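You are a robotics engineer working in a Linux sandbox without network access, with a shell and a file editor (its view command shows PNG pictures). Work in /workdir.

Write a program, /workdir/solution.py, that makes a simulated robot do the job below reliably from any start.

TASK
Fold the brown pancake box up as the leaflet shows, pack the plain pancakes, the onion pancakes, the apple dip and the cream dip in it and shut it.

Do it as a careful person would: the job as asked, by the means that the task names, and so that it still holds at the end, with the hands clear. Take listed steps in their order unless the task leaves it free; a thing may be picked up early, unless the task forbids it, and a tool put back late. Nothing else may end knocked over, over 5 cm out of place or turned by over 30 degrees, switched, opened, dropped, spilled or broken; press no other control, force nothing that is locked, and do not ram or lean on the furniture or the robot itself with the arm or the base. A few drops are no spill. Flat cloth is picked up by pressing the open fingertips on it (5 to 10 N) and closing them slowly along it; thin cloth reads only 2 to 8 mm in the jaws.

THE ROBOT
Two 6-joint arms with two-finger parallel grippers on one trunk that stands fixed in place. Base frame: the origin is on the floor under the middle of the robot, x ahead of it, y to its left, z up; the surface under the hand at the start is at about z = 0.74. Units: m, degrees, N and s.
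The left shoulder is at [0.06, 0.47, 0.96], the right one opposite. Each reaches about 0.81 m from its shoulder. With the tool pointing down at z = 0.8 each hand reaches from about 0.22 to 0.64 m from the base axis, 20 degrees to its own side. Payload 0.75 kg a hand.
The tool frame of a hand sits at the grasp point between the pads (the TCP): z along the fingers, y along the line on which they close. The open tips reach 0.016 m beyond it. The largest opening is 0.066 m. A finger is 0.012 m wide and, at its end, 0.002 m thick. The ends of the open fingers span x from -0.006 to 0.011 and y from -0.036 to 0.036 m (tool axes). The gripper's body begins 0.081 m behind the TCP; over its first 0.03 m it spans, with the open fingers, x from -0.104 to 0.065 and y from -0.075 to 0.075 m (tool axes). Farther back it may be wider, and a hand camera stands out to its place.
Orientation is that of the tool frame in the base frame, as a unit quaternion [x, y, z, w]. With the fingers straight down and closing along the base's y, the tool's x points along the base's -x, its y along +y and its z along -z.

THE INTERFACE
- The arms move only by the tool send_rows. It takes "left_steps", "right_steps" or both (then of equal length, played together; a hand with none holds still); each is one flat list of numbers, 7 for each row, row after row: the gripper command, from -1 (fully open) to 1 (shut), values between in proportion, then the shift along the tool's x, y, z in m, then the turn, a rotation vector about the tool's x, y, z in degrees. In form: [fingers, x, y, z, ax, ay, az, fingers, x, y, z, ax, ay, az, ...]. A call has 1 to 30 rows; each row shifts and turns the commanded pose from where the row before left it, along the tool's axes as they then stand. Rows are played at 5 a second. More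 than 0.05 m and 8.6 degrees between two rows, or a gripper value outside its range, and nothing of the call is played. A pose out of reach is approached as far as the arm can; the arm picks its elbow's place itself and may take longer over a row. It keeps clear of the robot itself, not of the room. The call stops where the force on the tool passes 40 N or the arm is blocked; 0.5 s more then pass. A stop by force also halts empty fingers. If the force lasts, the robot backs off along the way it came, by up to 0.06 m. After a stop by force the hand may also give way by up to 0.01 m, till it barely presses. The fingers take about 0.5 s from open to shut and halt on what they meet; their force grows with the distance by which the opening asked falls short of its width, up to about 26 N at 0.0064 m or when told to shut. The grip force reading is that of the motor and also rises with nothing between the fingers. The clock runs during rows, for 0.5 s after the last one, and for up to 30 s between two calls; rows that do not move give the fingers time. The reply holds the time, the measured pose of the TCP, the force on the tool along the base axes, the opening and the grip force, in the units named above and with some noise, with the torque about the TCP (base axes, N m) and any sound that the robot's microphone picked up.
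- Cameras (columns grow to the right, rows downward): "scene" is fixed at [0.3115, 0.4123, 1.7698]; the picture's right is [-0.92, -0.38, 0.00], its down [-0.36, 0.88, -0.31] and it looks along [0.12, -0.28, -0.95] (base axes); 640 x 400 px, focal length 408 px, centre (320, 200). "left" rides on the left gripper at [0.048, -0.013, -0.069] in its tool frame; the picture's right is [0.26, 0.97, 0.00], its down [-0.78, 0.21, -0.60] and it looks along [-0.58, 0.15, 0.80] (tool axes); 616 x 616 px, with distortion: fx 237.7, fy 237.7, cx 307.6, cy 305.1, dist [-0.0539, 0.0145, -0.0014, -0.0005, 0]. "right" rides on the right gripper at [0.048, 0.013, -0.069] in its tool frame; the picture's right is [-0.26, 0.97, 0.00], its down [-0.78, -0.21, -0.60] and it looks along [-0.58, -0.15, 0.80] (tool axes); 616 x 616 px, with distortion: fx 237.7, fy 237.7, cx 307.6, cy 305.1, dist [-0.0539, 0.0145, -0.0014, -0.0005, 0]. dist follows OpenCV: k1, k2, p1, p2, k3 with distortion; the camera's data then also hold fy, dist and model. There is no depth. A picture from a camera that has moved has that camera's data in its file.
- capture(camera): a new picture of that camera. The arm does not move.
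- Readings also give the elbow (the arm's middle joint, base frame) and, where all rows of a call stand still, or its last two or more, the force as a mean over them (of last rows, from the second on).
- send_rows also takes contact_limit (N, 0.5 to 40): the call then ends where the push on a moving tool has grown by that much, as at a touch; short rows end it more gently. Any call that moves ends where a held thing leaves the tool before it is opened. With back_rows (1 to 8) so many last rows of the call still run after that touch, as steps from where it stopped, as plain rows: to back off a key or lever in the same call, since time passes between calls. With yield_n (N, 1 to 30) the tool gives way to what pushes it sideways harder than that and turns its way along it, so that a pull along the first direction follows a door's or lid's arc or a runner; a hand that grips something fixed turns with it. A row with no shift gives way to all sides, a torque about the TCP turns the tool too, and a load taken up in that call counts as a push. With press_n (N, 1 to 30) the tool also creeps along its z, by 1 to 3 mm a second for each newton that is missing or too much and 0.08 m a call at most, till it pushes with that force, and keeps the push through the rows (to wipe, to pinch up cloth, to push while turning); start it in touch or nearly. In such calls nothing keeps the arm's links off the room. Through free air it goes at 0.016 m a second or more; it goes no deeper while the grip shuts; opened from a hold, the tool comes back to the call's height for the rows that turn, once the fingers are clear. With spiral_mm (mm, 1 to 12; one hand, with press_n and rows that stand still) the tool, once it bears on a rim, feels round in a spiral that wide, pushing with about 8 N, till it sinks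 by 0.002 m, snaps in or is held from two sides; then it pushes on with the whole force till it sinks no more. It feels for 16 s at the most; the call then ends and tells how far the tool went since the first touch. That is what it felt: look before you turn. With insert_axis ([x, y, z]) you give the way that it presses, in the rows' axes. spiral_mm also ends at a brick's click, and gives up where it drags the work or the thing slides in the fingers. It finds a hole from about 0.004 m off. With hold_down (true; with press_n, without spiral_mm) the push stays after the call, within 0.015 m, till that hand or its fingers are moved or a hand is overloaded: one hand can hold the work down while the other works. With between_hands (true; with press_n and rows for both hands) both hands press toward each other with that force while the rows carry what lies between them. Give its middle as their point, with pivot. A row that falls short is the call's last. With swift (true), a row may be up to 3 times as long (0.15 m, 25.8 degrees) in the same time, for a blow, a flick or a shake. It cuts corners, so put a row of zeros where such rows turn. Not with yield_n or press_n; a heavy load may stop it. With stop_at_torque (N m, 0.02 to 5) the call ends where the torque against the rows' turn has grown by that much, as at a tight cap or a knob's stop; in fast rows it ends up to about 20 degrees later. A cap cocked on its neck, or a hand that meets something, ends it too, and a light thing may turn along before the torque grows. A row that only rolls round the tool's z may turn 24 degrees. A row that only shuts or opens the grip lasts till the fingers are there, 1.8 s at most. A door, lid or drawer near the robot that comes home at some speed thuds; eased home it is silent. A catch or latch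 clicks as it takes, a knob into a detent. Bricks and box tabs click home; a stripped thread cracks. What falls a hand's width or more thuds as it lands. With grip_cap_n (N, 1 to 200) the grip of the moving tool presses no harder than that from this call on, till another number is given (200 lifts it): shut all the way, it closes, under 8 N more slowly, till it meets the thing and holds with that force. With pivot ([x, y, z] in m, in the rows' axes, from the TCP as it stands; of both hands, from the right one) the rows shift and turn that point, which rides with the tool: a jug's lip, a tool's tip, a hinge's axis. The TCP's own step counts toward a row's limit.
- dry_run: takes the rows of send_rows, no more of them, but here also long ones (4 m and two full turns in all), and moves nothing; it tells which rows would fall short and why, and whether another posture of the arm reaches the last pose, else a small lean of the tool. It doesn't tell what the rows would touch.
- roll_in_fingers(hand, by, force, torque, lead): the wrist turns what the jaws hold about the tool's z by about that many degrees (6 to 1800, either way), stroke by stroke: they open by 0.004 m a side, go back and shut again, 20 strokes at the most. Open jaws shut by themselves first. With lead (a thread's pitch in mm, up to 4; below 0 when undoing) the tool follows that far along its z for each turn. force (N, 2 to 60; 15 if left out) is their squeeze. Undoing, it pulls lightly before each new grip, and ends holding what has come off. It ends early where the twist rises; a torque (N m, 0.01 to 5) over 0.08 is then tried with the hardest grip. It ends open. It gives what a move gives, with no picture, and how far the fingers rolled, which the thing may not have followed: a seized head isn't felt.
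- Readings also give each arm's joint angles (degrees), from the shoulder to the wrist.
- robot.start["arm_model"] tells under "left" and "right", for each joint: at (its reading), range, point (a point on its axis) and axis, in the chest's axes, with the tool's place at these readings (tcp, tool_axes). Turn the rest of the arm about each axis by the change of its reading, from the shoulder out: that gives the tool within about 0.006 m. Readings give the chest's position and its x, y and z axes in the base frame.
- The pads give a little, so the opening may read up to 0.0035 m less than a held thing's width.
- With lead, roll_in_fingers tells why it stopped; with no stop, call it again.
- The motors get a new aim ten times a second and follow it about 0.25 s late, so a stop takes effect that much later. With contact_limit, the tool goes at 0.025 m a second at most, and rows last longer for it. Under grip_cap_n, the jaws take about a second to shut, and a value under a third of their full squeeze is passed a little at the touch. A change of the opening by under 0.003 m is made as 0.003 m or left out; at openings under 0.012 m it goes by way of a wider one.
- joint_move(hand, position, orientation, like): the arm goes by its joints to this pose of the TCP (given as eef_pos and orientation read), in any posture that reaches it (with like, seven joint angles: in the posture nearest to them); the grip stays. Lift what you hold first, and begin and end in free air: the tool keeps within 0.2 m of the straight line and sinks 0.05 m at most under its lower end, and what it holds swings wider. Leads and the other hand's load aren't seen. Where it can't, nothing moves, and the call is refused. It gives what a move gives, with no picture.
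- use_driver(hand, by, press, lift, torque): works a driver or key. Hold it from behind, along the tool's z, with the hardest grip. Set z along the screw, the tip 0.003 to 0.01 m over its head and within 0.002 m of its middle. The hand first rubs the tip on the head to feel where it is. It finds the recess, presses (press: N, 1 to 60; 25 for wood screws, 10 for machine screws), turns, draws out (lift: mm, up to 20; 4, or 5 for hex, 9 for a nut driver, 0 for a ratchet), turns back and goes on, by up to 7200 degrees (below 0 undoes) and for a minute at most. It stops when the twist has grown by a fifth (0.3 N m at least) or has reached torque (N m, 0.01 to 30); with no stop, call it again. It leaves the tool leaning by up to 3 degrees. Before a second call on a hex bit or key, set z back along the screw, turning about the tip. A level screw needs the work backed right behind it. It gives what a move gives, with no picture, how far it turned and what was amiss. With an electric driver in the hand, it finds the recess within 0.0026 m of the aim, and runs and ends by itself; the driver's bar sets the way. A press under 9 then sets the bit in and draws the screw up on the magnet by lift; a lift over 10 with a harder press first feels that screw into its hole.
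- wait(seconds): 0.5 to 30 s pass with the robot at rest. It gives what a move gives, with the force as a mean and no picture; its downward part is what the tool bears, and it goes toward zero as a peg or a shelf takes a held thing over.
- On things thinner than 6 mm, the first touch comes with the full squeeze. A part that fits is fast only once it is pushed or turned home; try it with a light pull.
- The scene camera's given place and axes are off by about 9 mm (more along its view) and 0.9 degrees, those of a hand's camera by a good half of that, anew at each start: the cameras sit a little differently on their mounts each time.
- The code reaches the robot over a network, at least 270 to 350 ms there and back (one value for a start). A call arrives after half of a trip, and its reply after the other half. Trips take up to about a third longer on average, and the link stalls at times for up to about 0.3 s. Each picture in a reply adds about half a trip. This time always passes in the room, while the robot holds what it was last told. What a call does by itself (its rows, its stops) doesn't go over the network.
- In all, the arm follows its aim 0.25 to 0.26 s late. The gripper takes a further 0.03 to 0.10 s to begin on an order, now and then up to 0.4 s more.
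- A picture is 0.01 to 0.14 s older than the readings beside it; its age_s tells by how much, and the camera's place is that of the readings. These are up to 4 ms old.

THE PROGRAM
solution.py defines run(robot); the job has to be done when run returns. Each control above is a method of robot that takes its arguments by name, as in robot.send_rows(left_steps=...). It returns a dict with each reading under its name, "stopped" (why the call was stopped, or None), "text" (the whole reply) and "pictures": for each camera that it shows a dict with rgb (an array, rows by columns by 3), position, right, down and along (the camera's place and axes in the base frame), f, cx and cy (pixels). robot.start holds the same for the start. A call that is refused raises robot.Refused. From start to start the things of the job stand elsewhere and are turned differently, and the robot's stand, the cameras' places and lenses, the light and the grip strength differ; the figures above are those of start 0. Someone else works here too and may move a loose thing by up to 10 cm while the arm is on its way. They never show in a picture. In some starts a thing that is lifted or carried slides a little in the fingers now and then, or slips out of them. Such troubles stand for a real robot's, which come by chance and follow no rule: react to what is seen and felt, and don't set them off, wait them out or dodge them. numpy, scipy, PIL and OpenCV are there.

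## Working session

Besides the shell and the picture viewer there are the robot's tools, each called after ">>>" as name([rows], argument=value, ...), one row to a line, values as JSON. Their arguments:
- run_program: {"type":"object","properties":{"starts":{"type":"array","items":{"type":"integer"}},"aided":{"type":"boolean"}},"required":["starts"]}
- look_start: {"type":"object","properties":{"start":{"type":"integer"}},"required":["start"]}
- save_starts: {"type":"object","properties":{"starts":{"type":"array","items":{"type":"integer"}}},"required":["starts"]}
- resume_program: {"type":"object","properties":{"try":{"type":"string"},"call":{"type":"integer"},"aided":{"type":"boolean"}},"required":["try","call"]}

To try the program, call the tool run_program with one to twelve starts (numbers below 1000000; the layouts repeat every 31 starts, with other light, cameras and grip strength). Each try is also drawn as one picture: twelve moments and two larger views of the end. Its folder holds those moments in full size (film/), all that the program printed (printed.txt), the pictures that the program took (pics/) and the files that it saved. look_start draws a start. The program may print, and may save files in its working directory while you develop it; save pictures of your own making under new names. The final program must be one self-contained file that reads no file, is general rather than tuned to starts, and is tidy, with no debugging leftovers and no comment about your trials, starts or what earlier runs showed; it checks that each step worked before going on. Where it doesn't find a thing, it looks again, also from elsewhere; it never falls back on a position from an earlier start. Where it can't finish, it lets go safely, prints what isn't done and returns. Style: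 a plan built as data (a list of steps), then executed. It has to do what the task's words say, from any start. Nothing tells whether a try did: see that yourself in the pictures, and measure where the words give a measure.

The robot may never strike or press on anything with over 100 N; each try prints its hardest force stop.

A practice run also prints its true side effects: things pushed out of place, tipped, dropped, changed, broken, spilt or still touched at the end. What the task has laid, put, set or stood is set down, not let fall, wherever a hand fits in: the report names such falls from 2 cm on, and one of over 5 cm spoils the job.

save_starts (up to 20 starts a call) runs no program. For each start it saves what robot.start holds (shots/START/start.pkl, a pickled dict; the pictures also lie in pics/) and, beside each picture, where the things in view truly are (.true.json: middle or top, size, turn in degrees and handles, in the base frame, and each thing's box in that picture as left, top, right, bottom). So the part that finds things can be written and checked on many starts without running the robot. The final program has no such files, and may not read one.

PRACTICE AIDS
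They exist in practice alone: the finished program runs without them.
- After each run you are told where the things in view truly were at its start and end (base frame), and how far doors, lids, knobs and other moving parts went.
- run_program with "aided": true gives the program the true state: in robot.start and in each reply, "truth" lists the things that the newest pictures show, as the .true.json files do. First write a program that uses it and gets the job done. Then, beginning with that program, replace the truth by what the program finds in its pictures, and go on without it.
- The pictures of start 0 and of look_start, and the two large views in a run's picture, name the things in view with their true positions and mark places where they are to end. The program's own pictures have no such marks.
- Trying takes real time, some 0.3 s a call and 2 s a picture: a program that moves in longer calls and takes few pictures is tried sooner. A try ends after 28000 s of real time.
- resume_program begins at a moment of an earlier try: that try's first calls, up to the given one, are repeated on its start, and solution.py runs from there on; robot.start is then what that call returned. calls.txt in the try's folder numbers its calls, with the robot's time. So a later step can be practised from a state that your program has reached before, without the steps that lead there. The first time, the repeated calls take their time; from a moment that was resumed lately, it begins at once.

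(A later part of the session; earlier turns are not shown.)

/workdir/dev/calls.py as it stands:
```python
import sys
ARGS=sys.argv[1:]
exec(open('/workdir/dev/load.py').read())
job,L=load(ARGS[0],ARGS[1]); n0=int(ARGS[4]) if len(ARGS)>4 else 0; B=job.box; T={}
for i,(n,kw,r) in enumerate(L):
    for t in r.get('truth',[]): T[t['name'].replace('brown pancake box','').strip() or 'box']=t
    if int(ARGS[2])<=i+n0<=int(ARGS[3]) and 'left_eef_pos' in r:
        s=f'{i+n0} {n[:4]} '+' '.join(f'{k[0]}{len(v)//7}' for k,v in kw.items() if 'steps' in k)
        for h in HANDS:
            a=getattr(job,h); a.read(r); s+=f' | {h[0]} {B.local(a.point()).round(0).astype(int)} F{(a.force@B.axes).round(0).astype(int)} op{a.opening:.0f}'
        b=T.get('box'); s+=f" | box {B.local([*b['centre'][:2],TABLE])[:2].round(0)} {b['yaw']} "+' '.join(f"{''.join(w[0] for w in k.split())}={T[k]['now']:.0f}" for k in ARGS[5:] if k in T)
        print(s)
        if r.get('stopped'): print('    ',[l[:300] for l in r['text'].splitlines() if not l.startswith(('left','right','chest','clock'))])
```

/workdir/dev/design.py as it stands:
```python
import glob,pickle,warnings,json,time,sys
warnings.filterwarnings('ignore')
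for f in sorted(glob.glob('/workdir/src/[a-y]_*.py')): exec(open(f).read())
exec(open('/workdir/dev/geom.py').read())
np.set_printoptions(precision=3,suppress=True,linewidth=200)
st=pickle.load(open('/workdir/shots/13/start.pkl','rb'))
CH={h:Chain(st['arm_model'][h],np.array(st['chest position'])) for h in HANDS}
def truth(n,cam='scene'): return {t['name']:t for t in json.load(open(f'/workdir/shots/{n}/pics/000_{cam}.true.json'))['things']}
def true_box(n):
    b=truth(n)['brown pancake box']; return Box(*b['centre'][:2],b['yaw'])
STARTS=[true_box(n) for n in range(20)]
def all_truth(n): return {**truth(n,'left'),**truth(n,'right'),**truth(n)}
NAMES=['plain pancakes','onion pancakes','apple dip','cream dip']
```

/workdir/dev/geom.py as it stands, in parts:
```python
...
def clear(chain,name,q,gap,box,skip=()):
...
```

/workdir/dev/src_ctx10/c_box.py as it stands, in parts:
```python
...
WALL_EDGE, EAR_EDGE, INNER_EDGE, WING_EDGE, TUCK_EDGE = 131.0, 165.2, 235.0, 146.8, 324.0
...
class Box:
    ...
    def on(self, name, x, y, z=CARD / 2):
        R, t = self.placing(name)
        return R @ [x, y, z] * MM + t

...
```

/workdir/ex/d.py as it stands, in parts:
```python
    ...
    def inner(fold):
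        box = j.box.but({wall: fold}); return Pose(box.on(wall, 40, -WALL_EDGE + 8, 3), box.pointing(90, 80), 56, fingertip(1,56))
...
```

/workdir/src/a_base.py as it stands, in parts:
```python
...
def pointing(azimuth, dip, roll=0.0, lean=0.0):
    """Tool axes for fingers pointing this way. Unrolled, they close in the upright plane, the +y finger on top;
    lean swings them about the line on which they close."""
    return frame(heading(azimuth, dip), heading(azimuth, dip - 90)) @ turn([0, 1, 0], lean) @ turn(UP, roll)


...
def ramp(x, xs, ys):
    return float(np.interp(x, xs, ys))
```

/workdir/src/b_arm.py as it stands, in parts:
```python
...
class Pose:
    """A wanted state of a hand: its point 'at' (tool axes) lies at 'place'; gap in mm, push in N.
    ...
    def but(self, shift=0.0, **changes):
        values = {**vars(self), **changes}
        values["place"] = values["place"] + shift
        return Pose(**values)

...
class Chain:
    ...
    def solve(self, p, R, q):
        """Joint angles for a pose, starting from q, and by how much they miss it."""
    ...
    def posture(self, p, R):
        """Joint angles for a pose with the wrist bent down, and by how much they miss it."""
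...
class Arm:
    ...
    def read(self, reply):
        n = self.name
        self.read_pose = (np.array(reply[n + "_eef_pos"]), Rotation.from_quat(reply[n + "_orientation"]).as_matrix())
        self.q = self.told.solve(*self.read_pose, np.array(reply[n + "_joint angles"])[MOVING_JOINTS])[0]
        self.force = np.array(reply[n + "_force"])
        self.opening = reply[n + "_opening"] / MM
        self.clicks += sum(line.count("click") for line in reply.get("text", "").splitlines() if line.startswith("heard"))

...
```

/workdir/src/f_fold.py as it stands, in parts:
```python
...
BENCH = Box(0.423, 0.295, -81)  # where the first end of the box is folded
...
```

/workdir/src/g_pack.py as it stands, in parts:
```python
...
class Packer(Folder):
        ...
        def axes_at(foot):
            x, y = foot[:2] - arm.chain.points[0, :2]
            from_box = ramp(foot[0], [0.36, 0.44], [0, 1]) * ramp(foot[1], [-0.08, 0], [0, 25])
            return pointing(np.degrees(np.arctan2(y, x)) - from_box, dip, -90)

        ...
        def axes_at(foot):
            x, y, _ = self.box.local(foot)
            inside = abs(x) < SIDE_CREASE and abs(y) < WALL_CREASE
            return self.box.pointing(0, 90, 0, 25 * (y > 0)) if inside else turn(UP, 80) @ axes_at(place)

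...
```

```bash
cd /workdir; sed -n 78,130p runs/062_start11/printed.txt | cut -c1-220; echo ......; sed -n 318,345p runs/062_start11/printed.txt | cut -c1-220
```

```text
#145 press l(-78,27,29) e(-0.4,0.6,-6.1) F(1,9,21) op0.0 | d(-13,6,1) fw~91 bw=152 lbe=-40 rfe=-28
#146 press l(-78,26,27) e(-0.4,0.6,-6.8) F(-1,9,19) op0.0 | d(-13,6,1) fw~91 bw=155 lbe=-50 rfe=-28
#146 bent l(-78,26,27) e(-0.4,0.6,-6.8) F(-1,9,19) op0.0 | d(-13,6,1) fw~91 bw=155 lbe=-50 rfe=-28
#148 eased l(-134,113,134) e(0.6,-0.9,-3.6) F(2,-12,3) op0.0 | d(-14,4,2) bw~91 fw~91 lbe=-25 rbe=-25 rfe=-28
  fit [-2.4 -0.1  0.9] [0.3 0.1 0.1] 206 agree 0.98 back wall 92+-0 left back ear -26+-0 front wall 92+-0
#153 looked l(-200,-14,117) e(0.6,0.9,-3.1) F(-0,-1,2) op66.0 | d(-14,6,2) bw~91 fw~91 lfe=-28 liw=20 rbe=-25 rfe=-28
== 8 swing in the left back ear #153 t=409 d(-14,6,2) bw~91 fw~91 lfe=-28 liw=20 rbe=-25 rfe=-28
#155 behind l(-131,127,34) e(3.6,3.0,-1.5) F(0,1,6) op0.0 | d(-14,6,2) bw~91 fw~91 lbe=-25 liw=20 rbe=-25 rfe=-28
#158 swung l(-53,47,13) e(1.9,1.0,-3.5) F(-2,-6,5) op0.0 | d(-14,6,2) bw=85 fw=90 lbe=162 rfe=-28
#159 eased l(-116,23,12) e(2.6,1.3,-4.5) F(2,-6,6) op0.0 | d(-14,6,2) bw~85 fw~91 lbe=90 lfe=-28 liw=20 rfe=-28
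== 9 swing in the left front ear #160 t=438 d(-14,6,2) bw~85 fw~91 lbe=90 lfe=-28 liw=20 rfe=-28
#162 behind l(-130,-122,33) e(2.8,2.8,-4.3) F(-1,3,5) op0.0 | d(-14,6,2) bw~85 fw=90 lfe=-28 liw=20 rbe=-25 rfe=-28
#165 swung l(-52,-42,13) e(2.7,4.1,-3.4) F(-1,8,-8) op0.0 | d(-14,6,2) bw=85 fw=85 lbe=90 lfe=156 rfe=-28
#166 eased l(-116,-20,13) e(2.6,1.7,-3.0) F(1,8,-8) op0.0 | d(-14,9,1) bw~78 fw=85 lbe=71 lfe=87 liw=20 rfe=-28
  fit [ 2.5  2.1 -0.6] [0.3 0.2 0.1] 227 agree 1.00 left back ear 91+-8 left front ear 94+-7 front wall 86+-0 back wall 77+-0
#171 looked l(-194,-22,117) e(4.0,2.6,-3.2) F(-0,1,3) op65.8 | d(-12,6,1) bw~78 fw~85 lbe=71 lfe=87 liw=20 rbe=-25 rfe=-28
== 10 square the left back ear #171 t=470 d(-12,6,1) bw~78 fw~85 lbe=71 lfe=87 liw=20 rbe=-25 rfe=-28
#174 STOP stopped in row 6 (left hand): the force on the tool passed its limit at 40 N (the readings are from after the stop); the commanded pose is now the measured one
Could not square the left back ear: the left arm was held up: stopped in row 6 (left hand): the force on the tool passed its limit at 40 N (the readings are from after the stop); the commanded pose is now the measured on
  fit [ 1.9 -3.  -1. ] [0.2 0.3 0. ] 422 agree 0.93 front wall 85+-0 back wall 90+-0 left outer 1+-0 lid 3+-1
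#193 looked l(-278,-135,222) e(-2.9,-1.0,2.0) F(1,1,4) op63.8 | d(-12,6,1) bw~91 fw=85 lbe=71 lfe=87 liw=20
== 8' swing in the left back ear #193 t=522 d(-12,6,1) bw~91 fw=85 lbe=71 lfe=87 liw=20
#196 hold r(211,-24,1) e(0.6,-0.1,-2.2) F(-4,3,18) op59.8 | d(-12,6,1) bw=91 fw=85 liw=20 rbe=-25 rfe=-28
#198 behind l(-146,100,19) e(2.5,1.7,-0.6) F(-1,1,3) op0.0 | d(-12,6,1) bw~91 fw~85 lbe=71 liw=20 rbe=-25 rfe=-28
#201 swung l(-55,45,16) e(-0.2,-1.5,-1.8) F(-2,-7,5) op0.0 | d(-12,6,1) bw=85 fw=85 lbe=158 lfe=115 rfe=-28
#202 eased l(-118,21,17) e(-0.1,-1.5,-0.4) F(2,-6,5) op0.0 | d(-14,4,2) bw~85 fw~82 lbe=92 lfe=69 liw=20 rfe=-28
== 9' swing in the left front ear #203 t=562 d(-14,4,2) bw~85 fw~82 lbe=92 lfe=69 liw=20 rfe=-28
#205 behind l(-148,-101,15) e(-0.3,-1.7,-1.9) F(-1,2,5) op0.0 | d(-14,4,2) bw~85 fw~82 lbe=92 lfe=69 liw=20 rbe=-25 rfe=-28
#208 swung l(-56,-48,19) e(-1.4,0.5,-0.6) F(-0,9,-7) op0.0 | d(-14,4,2) bw=85 fw=82 lbe=92 lfe=154 rfe=-28
#209 eased l(-118,-24,20) e(0.3,0.1,-1.6) F(-0,10,-8) op0.0 | d(-14,4,2) bw~85 fw=82 lbe=92 lfe=90 liw=20 rfe=-28
  fit [-2.9  0.5  0.7] [0.3 0.2 0.1] 240 agree 1.00 left back ear 89+-8 left front ear 93+-7 front wall 84+-0 back wall 83+-0
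#214 looked l(-197,-15,120) e(2.5,-0.3,0.2) F(4,-9,2) op66.0 | d(-13,6,1) bw~85 fw~82 lfe=90 liw=20 rbe=-25 rfe=-28
== 10' square the left back ear #214 t=593 d(-13,6,1) bw~85 fw~82 lfe=90 liw=20 rbe=-25 rfe=-28
#218 nipped l(-101,19,29) e(-0.1,-0.5,-0.7) F(-2,-7,6) op2.0 | d(-13,6,1) bw~85 fw~82 lbe=90 lfe=90 liw=20 rfe=-28
== 11' square the left front ear #221 t=614 d(-13,6,1) bw~85 fw~82 lbe=90 lfe=90 liw=20 rfe=-28
#224 nipped l(-102,-22,27) e(-1.2,-1.5,-3.0) F(-1,-4,4) op2.0 | d(-13,6,1) bw~85 fw=82 lbe=90 lfe=89 liw=20 rfe=-28
== 12' stand the long walls upright for the left end #227 t=625 d(-13,6,1) bw~85 fw~82 lbe=90 lfe=89 liw=20 rfe=-28
#229 behind l(56,-99,58) e(1.0,0.2,-1.1) F(2,1,4) op44.0 | d(-13,6,1) bw=85 fw=82 lfe=89 rbe=-25 rfe=-28
#230 bent l(55,-70,49) e(-0.2,-2.5,-1.5) F(0,-2,1) op44.5 | d(-13,6,1) bw=85 fw=92 lfe=89 rbe=-25 rfe=-28
#232 eased l(55,-85,59) e(-0.1,0.5,-2.0) F(8,8,-6) op44.0 | d(-13,6,1) bw=85 fw=91 lfe=89 rbe=-25 rfe=-28
Could not stand the long walls upright for the left end: the left arm does not reach [0.58 0.53 0.92].
  fit [-2.6 -2.7  0.1] [0.1 0.2 0. ] 497 agree 0.90 front wall 89+-0 back wall 83+-0 left outer 2+-0 lid 3+-1
#250 looked l(-278,-125,223) e(-1.7,1.8,3.1) F(0,-0,5) op66.0 | d(-13,6,1) bw~85 fw=91 lbe=90 lfe=89 liw=20
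== 12'' stand the long walls upright for the left end #250 t=672 d(-13,6,1) bw~85 fw=91 lbe=90 lfe=89 liw=20
#253 hold r(210,-25,1) e(-0.0,-1.3,-2.0) F(-7,6,15) op59.8 | d(-13,6,1) bw=85 fw=91 liw=20 rbe=-25 rfe=-28
#255 behind l(-134,128,129) e(0.5,0.0,-2.9) F(-5,20,-6) op0.0 | d(-12,6,1) bw~85 fw~91 lbe=90 liw=20 rbe=-25 rfe=-28
#256 bent l(-135,80,142) e(0.1,0.6,-2.6) F(-4,15,-7) op0.0 | d(-12,6,1) bw~88 fw~91 lbe=90 liw=20 rbe=-25 rfe=-28
#258 eased l(-135,113,138) e(0.5,-0.8,0.4) F(4,-14,3) op0.0 | d(-12,6,1) bw~88 fw~91 lbe=90 liw=20 rbe=-25 rfe=-28
  fit [ 0.6 -0.3 -0.3] [0.3 0.2 0.1] 200 agree 0.98 front wall 92+-0 back wall 87+-0
#263 looked l(-202,-21,119) e(-1.4,0.4,-1.4) F(3,-6,2) op66.0 | d(-12,6,2) bw~88 fw~91 lfe=89 liw=20 rbe=-25 rfe=-28
== 13'' raise the left outer wall #263 t=708 d(-12,6,2) bw~88 fw~91 lfe=89 liw=20 rbe=-25 rfe=-28
#267 raised l(-99,-18,106) e(-3.6,2.1,-1.2) F(-2,-1,4) op0.0 | d(-11,5,2) tilt8 bw~88 fw~91 lbe=90 lfe=89 liw=25 low=85 lwt=3 rfe=-28 row=6 rwt=2
#268 over l(-67,-18,79) e(-4.1,2.2,2.3) F(-1,-7,11) op0.0 | d(-12,9,1) bw~88 fw=91 lbe=99 lfe=98 liw=61 low=91 lwt=20 rfe=-28
......
#596 swung 90 r(-83,16,119) e(10.9,-12.4,1.4) F(-13,-10,6) op49.6 | d(-11,5,1) bw~90 fw~89 lbe=90 liw=85 llw=88 low=90 lwt=94 rfe=90 riw=86 rlw=105 row=90 rwt=93
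#597 swung 130 r(-67,44,120) e(-0.6,2.4,0.4) F(-11,-11,6) op49.5 | d(-11,5,1) bw~88 lbe=90 liw=85 llw=88 low=90 lwt=94 l=-4 rbe=90 riw=86 rlw=136 rwt=93
#598 swung 166 r(-60,75,117) e(-8.4,9.2,-0.6) F(-10,-10,8) op49.0 | d(-11,5,1) bw~85 lbe=90 liw=85 llw=88 low=90 lwt=94 l=-8 rbe=90 riw=86 rlw=172 rwt=93
#599 eased r(-102,32,115) e(0.7,1.8,-3.1) F(12,11,-8) op49.6 | d(-11,5,1) bw~89 lbe=90 liw=85 llw=88 low=90 lwt=94 rbe=90 riw=86 rlw=93 row=90 rwt=93
  fit [ 0.2  2.  -1.1] [0.2 0.1 0.1] 354 agree 0.99 right wing 95+-1 lid -1+-0
#609 looked l(-358,-103,223) e(2.2,0.4,2.9) F(2,0,5) op65.5 | d(-11,8,2) bw~89 fw=90 lbe=90 liw=85 llw=88 low=90 lwt=94 rlw=93 tf=66
== 34'' lower the lid #609 t=1610 d(-11,8,2) bw~89 fw=90 lbe=90 liw=85 llw=88 low=90 lwt=94 rlw=93 tf=66
#612 hold r(100,-13,63) e(-1.1,1.6,-3.2) F(-1,1,24) op0.0 | d(-11,8,2) bw=89 fw=90 rbe=90 rfe=90 riw=85 rlw=93 row=90 rwt=94 tf=66
#614 behind l(-20,96,173) e(-0.2,3.5,0.6) F(-1,1,4) op0.0 | d(-11,8,2) bw~89 fw=90 llw=88 rbe=90 rfe=90 riw=84 rlw=93 row=90 rwt=95 tf=66
#615 broken l(-20,33,166) e(0.4,1.5,-2.1) F(9,14,0) op0.0 | d(-11,8,2) bw~91 fw=90 llw=88 l=19 rbe=90 rfe=90 riw=84 rlw=93 row=90 rwt=95 tf=66
#616 lowered l(-20,-10,138) e(-0.0,2.3,-0.4) F(8,13,1) op0.0 | d(-11,8,2) bw~91 fw~89 llw=88 lwt=94 l=46 rbe=90 rfe=90 riw=84 rlw=93 row=90 rwt=95 tf=66
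#617 far l(-20,-29,109) e(0.0,2.3,-0.8) F(1,3,6) op0.0 | d(-11,8,2) bw~91 fw=90 llw=88 l=65 rbe=90 rfe=90 riw=84 rlw=93 row=90 rwt=95 tf=66
#618 eased l(-21,16,160) e(-0.6,1.7,-0.4) F(-7,-10,-1) op0.0 | d(-11,8,2) bw~91 fw=90 llw=88 l=35 rbe=90 rfe=90 riw=84 rlw=93 row=90 rwt=95 tf=66
  fit [-1.5 -1.3 -0.1] [0.2 0.2 0.2] 182 agree 0.89 lid 34+-0
scan lid 87
  fit [0.6 0.1 0. ] [0.2 0.2 0.2] 193 agree 0.88 lid 88+-0
#624 looked l(-200,-16,119) e(1.5,3.0,-0.7) F(2,0,2) op66.0 | d(-12,9,2) bw~91 fw=90 llw=88 lwt=94 l=34 rbe=90 rfe=90 riw=84 rlw=93 row=90 rwt=95
Could not lower the lid: the lid stands at 88 degrees.
  fit [0. 0. 0.] [8. 8. 4.] 0 agree 0.00 lid -1+-8 left outer 90+-8
scan lid 42
  fit [0. 0. 0.] [8. 8. 4.] 0 agree 0.00 lid 42+-8 left outer 90+-8
  fit [0. 0. 0.] [8. 8. 4.] 0 agree 0.00 lid -1+-8 left outer 90+-8
Stopped, since the box is not to be found. Not done: lower the lid; shut the lid; take the hands away.
== end  #647 t=1703 d(629,65,-95) tilt67 bw=90 fw=90 liw=86 lwt=94 l=19 rlw=110 row=90 rwt=89 tf=66
```

```bash
cd /workdir; cat dev/ov.py; cat dev/load.py; python3 dev/ov.py 062 "34''" 622 624 2>&1 | tail -5; ls runs/062_start11/ runs/062_start11/pics | tail -20; sed -n 618,650p runs/062_start11/calls.txt | cut -c1-120
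```

```text
# ov.py run mark call... : silhouettes with the verdict of agreement()
exec(open('/workdir/dev/load.py').read())
run,mk=sys.argv[1:3]; job,log=load(run,mk); base=min(m[0] for m in pickle.load(open(rundir(run)+'/marks.pkl','rb')).values()); box=job.box; ims=[]
for v in views(job,log,'left'):
    if str(v.call+base) in sys.argv[3:]:
        im=cv2.resize(np.clip(v.rgb,0,255).astype(np.uint8)[...,::-1].copy(),None,fx=1.3,fy=1.3); a,b=border(v,box,4)
        for p,i,o in zip(v.project((a+b)/2),v.kind_at(a),v.kind_at(b)):
            c=(200,200,200) if abs(i*o)<=.5 else (0,255,0) if i>.5 and o<-.5 else (0,0,255) if i<0 else (255,0,255)
            cv2.circle(im,tuple(np.round(p*1.3).astype(int)),2,c,-1)
        ims.append(im); print(v.call+base,agreement([v],box))
cv2.imwrite('/tmp/ov.png',np.hstack(ims))
exec(open('/workdir/dev/design.py').read())
STATE=None; exec(open('/workdir/dev/harness.py').read()); np.set_printoptions(precision=3)
def rundir(r): return glob.glob(f'/workdir/runs/{r}*')[0]
def load(r,m='end'):
    d=rundir(r); return unplain(pickle.load(open(d+'/marks.pkl','rb'))[m][1],None),pickle.load(open(d+'/log.pkl','rb'))
def views(job,log,h):
    out=[]; a=getattr(job,h)
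    for i,(n,kw,r) in enumerate(log):
        if h+'_eef_pos' in r: a.read(r); last=r
        if n=='capture' and kw['camera']==h:
            class R_:
                def capture(camera): return r
            a.robot=R_; v=a.look(); v.raw=r['pictures'][h]['rgb']; v.opening=a.opening; v.truth=last.get('truth'); v.call=i; out.append(v)
    return out
622 0.4868421052631579
624 0.8881987577639752
643_left.json
643_left.png
667_left.json
667_left.png
669_left.json
669_left.png
683_left.json
683_left.png
685_left.json
685_left.png
699_left.json
699_left.png
701_left.json
701_left.png
703_scene.json
703_scene.png
706_left.json
706_left.png
708_left.json
708_left.png
618 1643.2 s send_rows
619 1645.1 s send_rows
620 1647.2 s send_rows
621 1653.7 s send_rows
622 1654.0 s capture
623 1656.1 s send_rows
624 1656.4 s capture
625 1658.9 s send_rows
626 1660.4 s send_rows
627 1662.8 s send_rows
628 1664.3 s send_rows
629 1668.2 s send_rows
630 1669.5 s send_rows
631 1671.3 s send_rows
632 1673.0 s send_rows
633 1675.5 s send_rows
634 1678.1 s send_rows
635 1679.4 s send_rows
636 1682.7 s send_rows
637 1683.0 s capture
638 1685.4 s send_rows
639 1685.8 s capture
640 1688.9 s send_rows
641 1690.8 s capture
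642 1694.8 s send_rows
643 1697.3 s send_rows
644 1697.6 s capture
645 1700.1 s send_rows
646 1700.4 s capture
647 1702.8 s send_rows
```

View /tmp/ov.png

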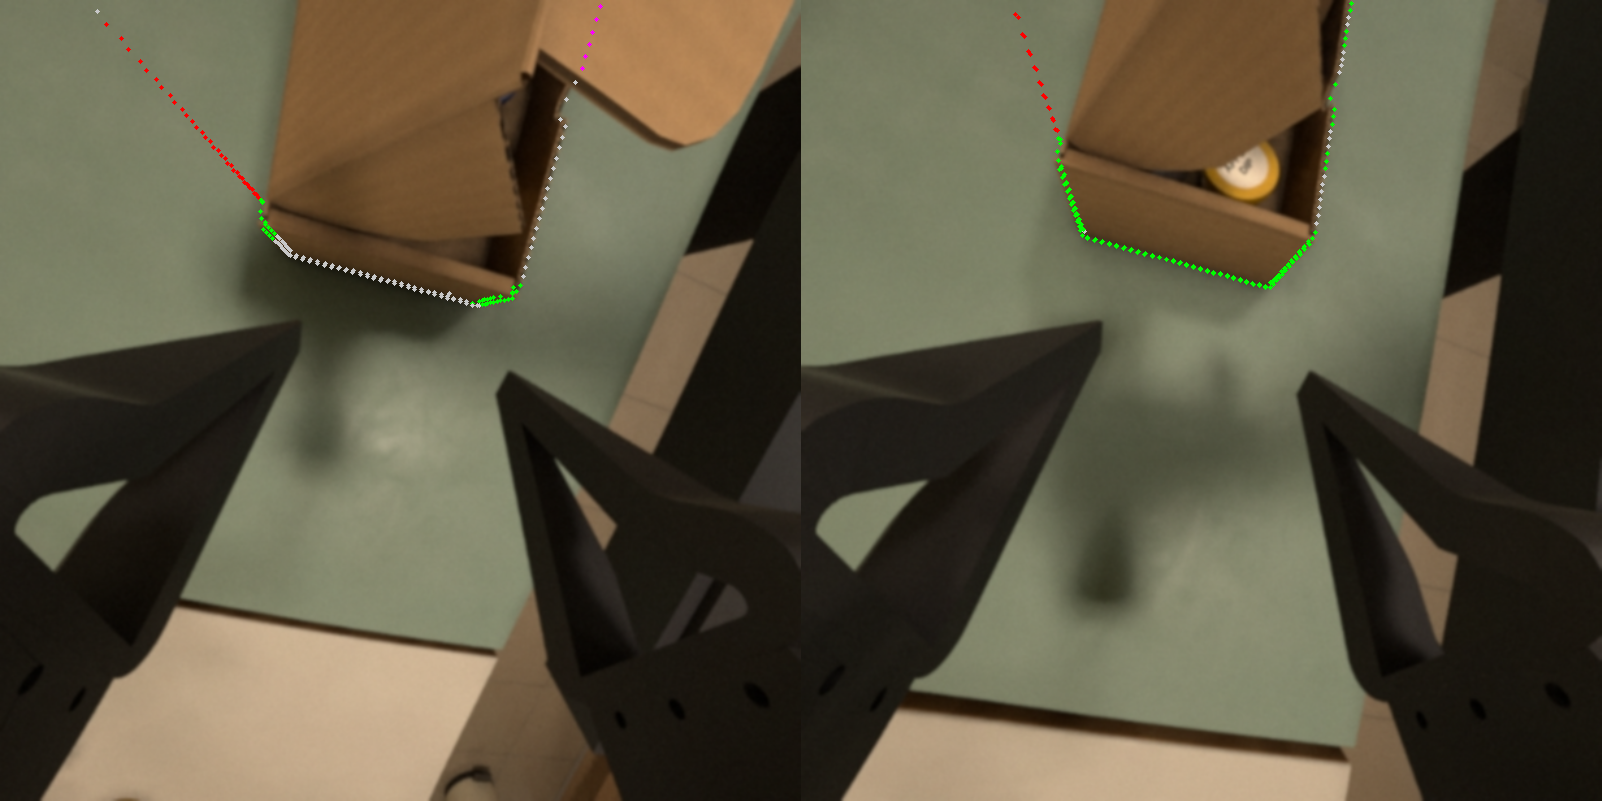

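```bash
cd /workdir; cat dev/geom.py; cat dev/t_ear2.py; cat dev/margin.py dev/margin2.py; cat dev/mock.py
```

```text
# offline clearance checks (exec after the sources)
def hand_cloud(name,gap):
    P=[];tag=[]
    for s in (-1,1):
        for z in np.r_[np.arange(16,-50,-4.),-50,-65,-80]:
            k=min(1,(16-z)/66); x0,x1=-2.5-26.5*k,7.5+21.5*k; yi=gap/2+4*k; yo=gap/2+1.5+25.5*k
            for x in np.linspace(x0,x1,3+int(k*4)):
                for y in (yi,yo): P.append((x,s*y,z)); tag.append('tip' if z>-25 else 'finger')
    def block(x,y,z,t):
        for a in sweep(*x,13):
            for b in sweep(*y,13):
                for c in sweep(*z,14): P.append((a,b,c)); tag.append(t)
    block((-25,25),(-75,75),(-108,-81),'rail'); cy=-13 if name=='left' else 13
    block((40,65),(cy-15,cy+15),(-95,-68),'cam'); block((-104,-60),(-25,25),(-150,-100),'d405'); block((-30,30),(-30,30),(-215,-120),'body')
    return np.array(P)*MM,np.array(tag)
_cl={}
def arm_cloud(chain,name,q,gap):
    k=(name,round(gap/2)*2)
    if k not in _cl: _cl[k]=hand_cloud(name,k[1])
    P,tag=_cl[k]; p,R,pts,ax=chain.links(q); W=P@R.T+p
    u=ax[4]; v=np.cross(ax[3],u)
    F=np.array([pts[4]+(pts[2]-pts[4])*t+0.03*(a*u+b*v) for t in np.linspace(0,1,14) for a,b in ((1,0),(-1,0),(0,1),(0,-1))])
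    return np.vstack([W,F]),np.r_[tag,['forearm']*len(F)]
def panel_dist(box,name,W):
    R,t=box.placing(name); L=(W-t)@R/MM; poly=np.array(PANELS[name][3],float); a=poly; b=np.roll(poly,-1,0); e=b-a
    ok=(e**2).sum(1)>1e-9; a,b,e=a[ok],b[ok],e[ok]
    d=L[:,None,:2]-a; tt=np.clip((d*e).sum(2)/(e**2).sum(1),0,1); dist=np.linalg.norm(d-tt[...,None]*e,axis=2).min(1)
    y=L[:,None,1]; cr=((a[:,1]>y)!=(b[:,1]>y))&(L[:,None,0]<a[:,0]+(y-a[:,1])*e[:,0]/np.where(e[:,1]==0,1e-9,e[:,1]))
    dist[cr.sum(1)%2==1]=0
    return np.hypot(dist,np.maximum(np.abs(L[:,2]-1.5)-1.5,0))
def clear(chain,name,q,gap,box,skip=()):
    W,tag=arm_cloud(chain,name,q,gap); out={}
    for n in PANELS:
        d=panel_dist(box,n,W); d[(tag=='tip')&(n in skip)]=999; i=d.argmin(); out[n]=(d[i],tag[i])
    z=np.where(tag=='tip',9,W[:,2]); i=z.argmin(); out['table']=((z[i]-TABLE)/MM,tag[i])
    g=np.maximum(W[:,0]-0.177,W[:,2]-0.85); i=g.argmin(); out['guard']=(g[i]/MM,tag[i])
    e=np.where(W[:,1]<0.48,0.62+(W[:,2]-TABLE)*0.35-W[:,0],9); i=e.argmin(); out['easel']=(e[i]/MM,tag[i])
    out['shoulder']=((np.linalg.norm(chain.links(q)[2][4,:2]-chain.points[0,:2])-0.16)/MM,'wrist')
    return out
def show(chain,name,poses,boxes,bend=1,skip=(),lim=12,labels=None,quiet=False):
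    q=None; worst=999; lines=[]; Q=[]
    for i,(p,b) in enumerate(zip(poses,boxes)):
        q,m=chain.posture(p.tcp,p.axes) if q is None else chain.solve(p.tcp,p.axes,q); Q.append(q)
        c=clear(chain,name,q,p.gap,b,skip) if not quiet else {}
        lines.append(f"{labels[i] if labels is not None else i:>5.0f} q {q.round(0).astype(int)} {'MISS %.3f'%m if m>.002 else ''} "+' '.join(f'{k}:{v[0]:.0f}({v[1]})' for k,v in c.items() if v[0]<lim))
        if m>.002: worst=-99
    Q=np.array(Q); margin=min(worst,(Q-chain.limits[:,0]).min(),(chain.limits[:,1]-Q).min(),np.abs(Q[:,4]).min(),Q[:,2].min()-20)
    if not quiet: print('\n'.join(lines))
    return margin
exec(open('/workdir/dev/design.py').read())
import itertools
def state(st,ear,f):
    F={'front wall':90,'back wall':90,'left inner':23,ear:f}
    if st.mirror<0: F.update({'right front ear':90,'right back ear':90,'right outer':90,'right rim':90,'right inner':90})
    return st.but(F)
def mk(end,axes_at,z=85,lead=20):
    ear,s=f'left {end} ear',{'front':-1,'back':1}[end]
    def pose_at(box):
        fold=box.folds[ear]; inner=box.but({ear:max(fold,0)})
        y=s*ramp(fold,[-45,-10],[z,85])
        outward=box.on(ear,-EAR_EDGE,y)-inner.on(ear,-EAR_EDGE,y)
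        return Pose(inner.on(ear,-150,y,-ramp(fold,[0,50],[12,4]))+outward,axes_at(box,fold),0)
    return ear,pose_at
def old(end,axes_at):
    ear,s=f'left {end} ear',{'front':-1,'back':1}[end]
    def pose_at(box):
        fold=box.folds[ear]
        spot = ramp(fold, [-45, 0], [-138, -150]), s * ramp(fold, [-45, -10], [104, 85])
        return Pose(box.on(ear, *spot, -ramp(fold, [0, 50], [12, 4])), axes_at(box,fold), 0)
    return ear,pose_at
def ev(ear,pose_at,st,f,lead=20):
    box=state(st,ear,f); p=pose_at(box.but({ear:f-lead})); ab=p.backed(70).aloft(); P=[ab]
    for k in (p.backed(70),p): P+=P[-1].toward(k,14)
    n=len(P); P+=[pose_at(box.but({ear:g})) for g in sweep(f-lead,30,10)]
    w={}; q=None
    for i,p in enumerate(P):
        q,m=CH['left'].posture(p.tcp,p.axes) if q is None else CH['left'].solve(p.tcp,p.axes,q)
        c=clear(CH['left'],'left',q,0,box); L=CH['left'].limits
        c['lim']=(min((q-L[:,0]).min(),(L[:,1]-q).min(),abs(q[4])-10) if m<.002 else -9,)
        for k,v in c.items():
            if k==ear and i>=n: continue
            k='ear' if k==ear else 'box' if k in PANELS else k
            w[k]=min(w.get(k,999),v[0])
    return ' '.join(f'{k} {w[k]:.0f}' for k in ('ear','box','guard','shoulder','easel','lim'))
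BACK=lambda box,fold: box.pointing(ramp(fold, [-50, -20, 0, 130, 160], [-2, -10, -10, 10, 20]), ramp(fold, [0, 90], [43, 52]),lean=ramp(fold, [0, 90], [0, 20]))
FRONT=lambda box,fold: box.pointing(ramp(fold, [-45, 0, 150], [5, -5, -22]), ramp(fold, [0, 150], [62, 56]),ramp(fold, [-30, 80], [80, 0]))
if __name__=='__main__':
  for name,(ear,pa) in [('old back',old('back',BACK)),('new back',mk('back',BACK)),('old front',old('front',FRONT)),('new front',mk('front',FRONT)),('new front z104',mk('front',FRONT,104))]:
    for st in (BENCH,TURNED):
        print(name,'BT'[st.mirror<0],' | '.join(f'{f}: '+ev(ear,pa,st,f) for f in (-12,-25,-40)))
# joint-limit / guard / easel margins of the box-relative poses against a displaced station
import os,sys
os.environ['T']='1'
src=open('/workdir/dev/mock.py').read().replace("exec(open(ARGS[0]).read())","""
import traceback
REC=[]
def check(arm,items):
    names=[f.name for f in traceback.extract_stack() if f.filename=='<string>']
    if set(names)&{'overviews','look_for','fetch','pick','survey','rest','raise_back_wall','carry_box','let_go'} or STEP in('0','1'): return
    qs=[(b,g,q) for b,g,q in items]
    qs=qs[-1:] if TRAVEL else qs[::4]+qs[-1:]
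    for b,g,q in qs:
        p,R=arm.chain.pose(q)
        if np.linalg.norm(p-REST[arm.name].tcp)>0.01: REC.append((int(STEP),arm.name,[n for n in names if n not in('play','move','travel','steer','lead','check','play2','travel2','steer2','grip','<module>','main','perform')][-1],g,q,p,R))
exec(open(ARGS[0]).read())""")
sys.argv=['x','ex/part.py','13']
exec(src)
pickle.dump(REC,open('/tmp/rec.pkl','wb')); print(len(REC))
exec(open('/workdir/dev/design.py').read())
REC=pickle.load(open('/tmp/rec.pkl','rb')); W={h:copy.copy(CH[h]) for h in HANDS}
for c in W.values(): c.limits=c.limits+[-40,40]
def evaluate(st,steps,D,only=None):
    out={}; c=st.at(0,0); Rz=turn(UP,D[2]); t=c+np.array([D[0],D[1],0])*MM-Rz@c
    for s,h,fn,g,q,p,R in REC:
        if s not in steps or (only and not only(s,h,fn,q)): continue
        q2,m=W[h].solve(Rz@p+t,Rz@R,q); L=CH[h].limits; mm=np.minimum(q2-L[:,0],L[:,1]-q2); j=mm.argmin()
        P,tag=arm_cloud(CH[h],h,q2,g)
        vals={'lim':(mm[j] if m<.002 else -20,f'{s}{h[0]}:{fn}:q{j}'),'guard':(np.maximum(P[:,0]-0.177,P[:,2]-0.85).min()/MM,f'{s}{h[0]}:{fn}'),
              'easel':(np.where(P[:,1]<0.48,0.62+(P[:,2]-TABLE)*0.35-P[:,0],9).min()/MM,f'{s}{h[0]}:{fn}'),
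              'sh':((np.linalg.norm(CH[h].links(q2)[2][4,:2]-CH[h].points[0,:2])-0.16)/MM,f'{s}{h[0]}:{fn}')}
        for k,v in vals.items():
            if v[0]<out.get(k,(1e9,))[0]: out[k]=v
    return ' '.join(f'{k} {v[0]:.0f}({v[1]})' for k,v in out.items())
ST={'B':(BENCH,range(3,16)),'T':(TURNED,range(17,26)),'C':(COUNTER,range(27,36))}
if __name__=='__main__':
    for k in sys.argv[1]:
        for D in eval(sys.argv[2]): print(k,D,evaluate(*ST[k],D),flush=True)
# mock.py exp.py start | run mark : kinematic dry run with clearance checks (perception stubbed)
import sys,io,contextlib,os
ARGS=sys.argv[1:]
exec(open('/workdir/dev/load.py').read())
class Refused(Exception): pass
class Mock:
    Refused=Refused
    def __init__(s,start):
        s.start=start; s.st={k:v for k,v in start.items() if k!='truth'}; s.st['text']=''; s.ch={h:Chain(start['arm_model'][h],np.array(start['chest position'])) for h in HANDS}
        s.cmd={h:(np.array(s.st[h+'_eef_pos']),Rotation.from_quat(s.st[h+'_orientation']).as_matrix()) for h in HANDS}
        s.q={h:np.array(s.st[h+'_joint angles'])[MOVING_JOINTS] for h in HANDS}
    def put(s,h,p,R,like=None):
        q,m=s.ch[h].solve(p,R,s.q[h] if like is None else like)
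        if m>0.002: print('MOCK: out of reach',h,p,m,q.round(0))
        if like is None and np.abs(q-s.q[h]).max()>22: print('MOCK: joint jump',h,s.q[h].round(0),q.round(0))
        s.q[h]=q; s.cmd[h]=(p,R); a=getattr(J,h); qq=a.q_goal if like is None else q; p,R=s.ch[h].pose(qq)
        s.st[h+'_eef_pos']=list(p); s.st[h+'_orientation']=list(Rotation.from_matrix(R).as_quat()); s.st[h+'_joint angles']=list(np.insert(qq,2,0))
    def send_rows(s,**kw):
        for h in s.ch:
            if h+'_steps' in kw:
                rows=np.reshape(kw[h+'_steps'],(-1,7)); assert len(rows)<=30
                for r in rows:
                    assert np.linalg.norm(r[1:4])<=0.05 and np.linalg.norm(r[4:])<=8.6,r
                    p,R=s.cmd[h]; s.put(h,p+R@r[1:4],R@from_rotvec(r[4:])); s.st[h+'_opening']=max((1-r[0])*0.033,0.0022)
        s.st['clock']+=0.8+0.2*len(rows); return dict(s.st)
    def joint_move(s,hand,position,orientation,like=None):
        s.put(hand,np.array(position),Rotation.from_quat(orientation).as_matrix(),np.array(like)[MOVING_JOINTS]); return dict(s.st)
    def capture(s,camera): return dict(stopped=None,pictures=s.start['pictures'])
    def wait(s,seconds): return dict(s.st)
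from scipy.spatial import cKDTree
STEP=''; LIM=float(os.environ.get('LIM',8)); WAY=None
def check(arm,items):
    worst={}; Q=[]; other=J.right if arm is J.left else J.left; O=cKDTree(arm_cloud(other.chain,other.name,other.q_goal,other.goal.gap)[0])
    for k,(box,gap,q) in enumerate(items):
        Q.append(q); W,tag=arm_cloud(arm.chain,arm.name,q,gap); c={}
        if box is not None:
            for n in PANELS:
                d=panel_dist(box,n,W)
                if not TRAVEL: d[tag=='tip']=99
                i=d.argmin(); c[n]=(d[i],tag[i])
            c.update({k_:v for k_,v in clear(arm.chain,arm.name,q,gap,box,PANELS).items() if k_ not in PANELS})
        d=O.query(W)[0]; c['arm']=(d.min()/MM-15,tag[d.argmin()])
        for n,v in c.items():
            if v[0]<worst.get(n,(LIM,))[0]: worst[n]=(*v,k)
    Q=np.array(Q); L=arm.chain.limits; m=min((Q-L[:,0]).min(),(L[:,1]-Q).min()); q5=np.abs(Q[:,4]).min()
    txt=' '.join(f'{n}:{v[0]:.0f}({v[1]}@{v[2]}/{len(items)})' for n,v in worst.items())+(f' LIMIT {m:.0f} {Q[np.minimum(Q-L[:,0],L[:,1]-Q).min(1).argmin()].round(0)}' if m<8 else '')+(f' Q5 {q5:.0f}' if q5<20 else '')+(f' ELBOW {Q[:,2].min():.0f}' if Q[:,2].min()<35 else '')
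    if txt and (not os.environ.get('T') or TRAVEL or 'guard' in txt or 'LIMIT' in txt):
        import traceback; fr=[f for f in traceback.extract_stack() if f.filename=='<string>' and f.name not in ('play','move','travel','steer','lead','check','play2','travel2','steer2','grip','<module>','main')]
        print('  !',STEP,arm.name[0],'/'.join(f'{f.name}:{f.lineno}' for f in fr[-2:]),txt)
_play=Arm.play; _steer=Folder.steer
def play2(self,track,**kw):
    if WAY is None: items=[(J.box,p.gap,q) for p,q in track]
    else:
        items=[]; k=0
        for p,q in track:
            items.append((WAY[min(k,len(WAY)-1)][0],p.gap,q))
            if k<len(WAY) and np.allclose(p.tcp,WAY[k][1].tcp,atol=1e-6) and np.allclose(p.axes,WAY[k][1].axes,atol=1e-6): k+=1
    if items: check(self,items)
    return _play(self,track,**kw)
def steer2(self,way,*a,**kw):
    global WAY
    WAY=way
    try: return _steer(self,way,*a,**kw)
    finally: WAY=None
TRAVEL=False; _travel=Arm.travel
def travel2(*a,**k):
    global TRAVEL
    TRAVEL=True
    try: return _travel(*a,**k)
    finally: TRAVEL=False
Arm.travel=travel2; Arm.play=play2; Folder.steer=steer2
exec(open('/workdir/dev/stubs.py').read())
def say(label,arm=None):
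    if os.environ.get('V'): a=arm or J.left; print(label,a.q.round(0),J.box.local(a.point()).round(0))
def mark(name,what=''):
  global STEP
  STEP=name
  if not os.environ.get('T'): print('==',name,what,'calls',J.robot.n,'t %.0f'%J.robot.clock)
exec(open(ARGS[0]).read())
if len(ARGS)==3 and '_' in ARGS[1]:
    job,L=load(ARGS[1],ARGS[2]); n=NOW=int(ARGS[1].split('start')[1])%31; s0=pickle.load(open(f'/workdir/shots/{n}/start.pkl','rb')); m=Mock(s0); R_=Logged(m,0); J=job; J.robot=R_
    for h in HANDS:
        a=getattr(J,h); a.robot=R_; m.q[h]=a.q.copy(); m.put(h,*a.aim)
    todo=[None]
else: todo=ARGS[1:]
for n in todo:
    if n is not None:
        n=NOW=int(n); print('start',n); R_=Logged(Mock(pickle.load(open(f'/workdir/shots/{n}/start.pkl','rb'))),0); J=TOP()(R_); J.box=STARTS[n]
        for h in HANDS: getattr(J,h).anchor(REST[h])
    try: main(J)
    except Trouble as e:
        import traceback; print('TROUBLE',e,[f'{f.name}:{f.lineno}' for f in traceback.extract_tb(e.__traceback__)][2:])
    mark('end')
```

```bash
cd /workdir; cat > dev/t_ear3.py <<'EOF'
exec(open('/workdir/dev/design.py').read())
def state(st,ear,f,other):
    F={'front wall':88,'back wall':88,'left inner':23,ear:f,**other}
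    if st.mirror<0: F.update({'right front ear':90,'right back ear':90,'right outer':90,'right rim':90,'right inner':90})
    return st.but(F)
def mk(end,axes_at,X=lambda f:-150):
    ear,s=f'left {end} ear',{'front':-1,'back':1}[end]
    def pose_at(box):
        fold=box.folds[ear]; inner=box.but({ear:max(fold,0)})
        y=s*ramp(fold,[-45,-10],[104,85])
        outward=box.on(ear,-EAR_EDGE,y)-inner.on(ear,-EAR_EDGE,y)
        return Pose(inner.on(ear,X(fold),y,-ramp(fold,[0,50],[12,4]))+outward,axes_at(box,fold),0)
    return ear,pose_at
def ev(ear,pose_at,st,other,folds=range(40,161,15)):
    q=None
    for f in folds:
        box=state(st,ear,f,other); p=pose_at(box)
        q,m=CH['left'].posture(p.tcp,p.axes) if q is None else CH['left'].solve(p.tcp,p.axes,q)
        c=clear(CH['left'],'left',q,0,box); L=CH['left'].limits
        c['lim']=(min((q-L[:,0]).min(),(L[:,1]-q).min(),abs(q[4])-10) if m<.002 else -9,'')
        print(f,' '.join(f'{k}:{v[0]:.0f}({v[1]})' for k,v in c.items() if v[0]<16))
BACK=lambda box,fold: box.pointing(ramp(fold, [-45, -10, 0, 130, 160], [2, -10, -10, 10, 20]),ramp(fold, [-30, 0, 90], [50, 43, 52]), lean=ramp(fold, [0, 90], [0, 20]))
FRONT=lambda box,fold: box.pointing(ramp(fold, [-45, 0, 150], [-12, -5, -22]), ramp(fold, [0, 150], [62, 56]),ramp(fold, [-30, 80], [80, 0]))
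if __name__=='__main__':
    print('front'); ev(*mk('front',FRONT),BENCH,{'left back ear':90})
    print('back'); ev(*mk('back',BACK),BENCH,{'left front ear':90})
EOF
python3 dev/t_ear3.py; python3 dev/calls.py 062 9 163 167 0 'left back ear' 'back wall' 'left front ear' 2>&1 | tail -8; grep -h -A3 "swing in the .* front ear" runs/05[6-9]*/printed.txt runs/06*/printed.txt | grep -E "swung|eased" | cut -c1-170
```

```text
front
40 left front ear:0(tip) left outer:14(tip)
55 left front ear:0(tip) left outer:14(tip)
70 left front ear:0(tip) left outer:15(tip)
85 left front ear:1(tip) left back ear:14(tip) left outer:15(tip)
100 floor:15(tip) left front ear:2(tip) left back ear:8(tip) left outer:16(tip) left wing:12(cam)
115 floor:15(tip) left front ear:2(tip) left back ear:4(tip) left wing:10(cam)
130 floor:15(tip) left front ear:1(tip) left back ear:2(finger) left wing:11(cam)
145 floor:15(tip) front wall:16(finger) left front ear:0(tip) left back ear:4(finger)
160 floor:14(tip) front wall:5(finger) left front ear:0(tip) left back ear:11(finger)
back
40 left back ear:0(tip) left outer:14(tip)
55 left back ear:0(tip) left outer:14(tip)
70 left back ear:0(tip) left outer:14(tip) left inner:9(rail)
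85 floor:15(tip) left front ear:11(tip) left back ear:1(tip) left outer:14(tip) left inner:14(rail)
100 floor:14(tip) left front ear:0(tip) left back ear:2(tip) left outer:16(tip)
115 floor:14(tip) left front ear:0(tip) left back ear:3(tip)
130 floor:14(tip) left front ear:0(finger) left back ear:2(tip)
145 floor:13(tip) front wall:13(d405) left front ear:0(finger) left back ear:1(tip)
160 floor:13(tip) front wall:8(d405) left front ear:0(finger) left back ear:0(tip) left wing:16(cam)
163 send l30 | l [-94 -16  13] F[-1 -7  3] op0 | r [201 -12   4] F[ 1  1 19] op60 | box [-14.   6.] -81.0 lbe=90 bw=85 lfe=102
164 send l12 | l [-52 -42  13] F[ 0  9 -7] op0 | r [201 -12   4] F[ 1  0 19] op60 | box [-14.   6.] -81.0 lbe=90 bw=85 lfe=156
165 send l3 | l [-52 -42  13] F[-1  8 -8] op0 | r [201 -12   4] F[ 1  1 20] op60 | box [-14.   6.] -81.0 lbe=90 bw=85 lfe=156
166 send l23 | l [-116  -20   13] F[ 1  8 -8] op0 | r [201 -12   4] F[ 1  0 19] op60 | box [-14.   9.] -82.0 lbe=71 bw=85 lfe=87
167 send l8 | l [-150  -11  109] F[ 0  0 -7] op0 | r [201 -12   4] F[ 0  0 18] op60 | box [-14.   9.] -82.0 lbe=71 bw=85 lfe=87
#136 swung l(-58,-49,21) e(-3.2,0.1,0.8) F(-2,10,-6) op0.0 | d(-1,-7,0) bw~72 fw=76 lbe=84 lfe=158 rbe=-9 rfe=-5
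#137 eased l(-120,-24,24) e(-2.1,0.1,0.5) F(0,9,-8) op0.0 | d(-1,-7,0) bw~72 fw~76 lbe=84 lfe=88 liw=23 rbe=-9 rfe=-5
#162 swung l(-57,-49,19) e(-2.4,0.1,-1.1) F(-2,10,-6) op0.0 | d(-2,-6,0) bw=84 fw=83 lbe=84 lfe=162 rbe=-33 rfe=-26
#163 eased l(-120,-26,21) e(-2.1,-1.4,-1.9) F(-1,9,-8) op0.0 | d(-2,-6,0) bw~84 fw=82 lbe=84 lfe=90 liw=22 rbe=-33 rfe=-26
#277 swung l(-55,-45,17) e(0.2,2.0,-0.2) F(-4,7,4) op0.0 | d(1,-4,-0) bw~89 fw=89 lbe=90 lfe=90 liw=86 low=90 lwt=94 rbe=91 rfe=157
#278 eased l(-117,-20,19) e(1.1,1.8,0.9) F(-1,3,-4) op0.0 | d(1,-4,-0) bw~89 fw~89 lbe=90 lfe=90 liw=86 low=90 lwt=94 rbe=91 rfe=86 riw=23
#158 swung l(-55,-45,16) e(0.3,1.2,-0.1) F(0,9,-8) op0.0 | d(9,4,2) bw~83 fw=84 lbe=84 lfe=148 liw=22 rbe=-37 rfe=-34
#159 eased l(-118,-23,14) e(0.7,-1.5,-0.4) F(-0,10,-8) op0.0 | d(9,4,2) bw~83 fw=84 lbe=84 lfe=82 liw=22 rbe=-37 rfe=-34
#296 swung l(-56,-44,17) e(-1.3,2.6,-0.3) F(-4,8,5) op0.0 | d(-6,4,-0) bw~88 fw=89 lbe=90 lfe=90 liw=85 low=90 lwt=94 rbe=90 rfe=162
#297 eased l(-118,-21,17) e(-0.1,1.5,-0.5) F(-1,6,-1) op0.0 | d(-6,4,-0) bw~88 fw~88 lbe=90 lfe=90 liw=85 low=90 lwt=94 rbe=90 rfe=90 riw=24
#165 swung l(-52,-42,13) e(2.7,4.1,-3.4) F(-1,8,-8) op0.0 | d(-14,6,2) bw=85 fw=85 lbe=90 lfe=156 rfe=-28
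#166 eased l(-116,-20,13) e(2.6,1.7,-3.0) F(1,8,-8) op0.0 | d(-14,9,1) bw~78 fw=85 lbe=71 lfe=87 liw=20 rfe=-28
#208 swung l(-56,-48,19) e(-1.4,0.5,-0.6) F(-0,9,-7) op0.0 | d(-14,4,2) bw=85 fw=82 lbe=92 lfe=154 rfe=-28
#209 eased l(-118,-24,20) e(0.3,0.1,-1.6) F(-0,10,-8) op0.0 | d(-14,4,2) bw~85 fw=82 lbe=92 lfe=90 liw=20 rfe=-28
#344 swung l(-56,-47,17) e(-1.2,-0.5,-1.0) F(-5,10,6) op0.0 | d(-12,6,1) bw~89 fw=88 lbe=90 lfe=90 liw=85 low=90 lwt=95 rbe=86 rfe=172
#345 eased l(-117,-24,19) e(0.8,-1.5,0.9) F(-1,6,1) op0.0 | d(-12,6,1) bw~89 fw~88 lbe=90 lfe=90 liw=85 low=90 lwt=95 rbe=86 rfe=96 riw=22
```

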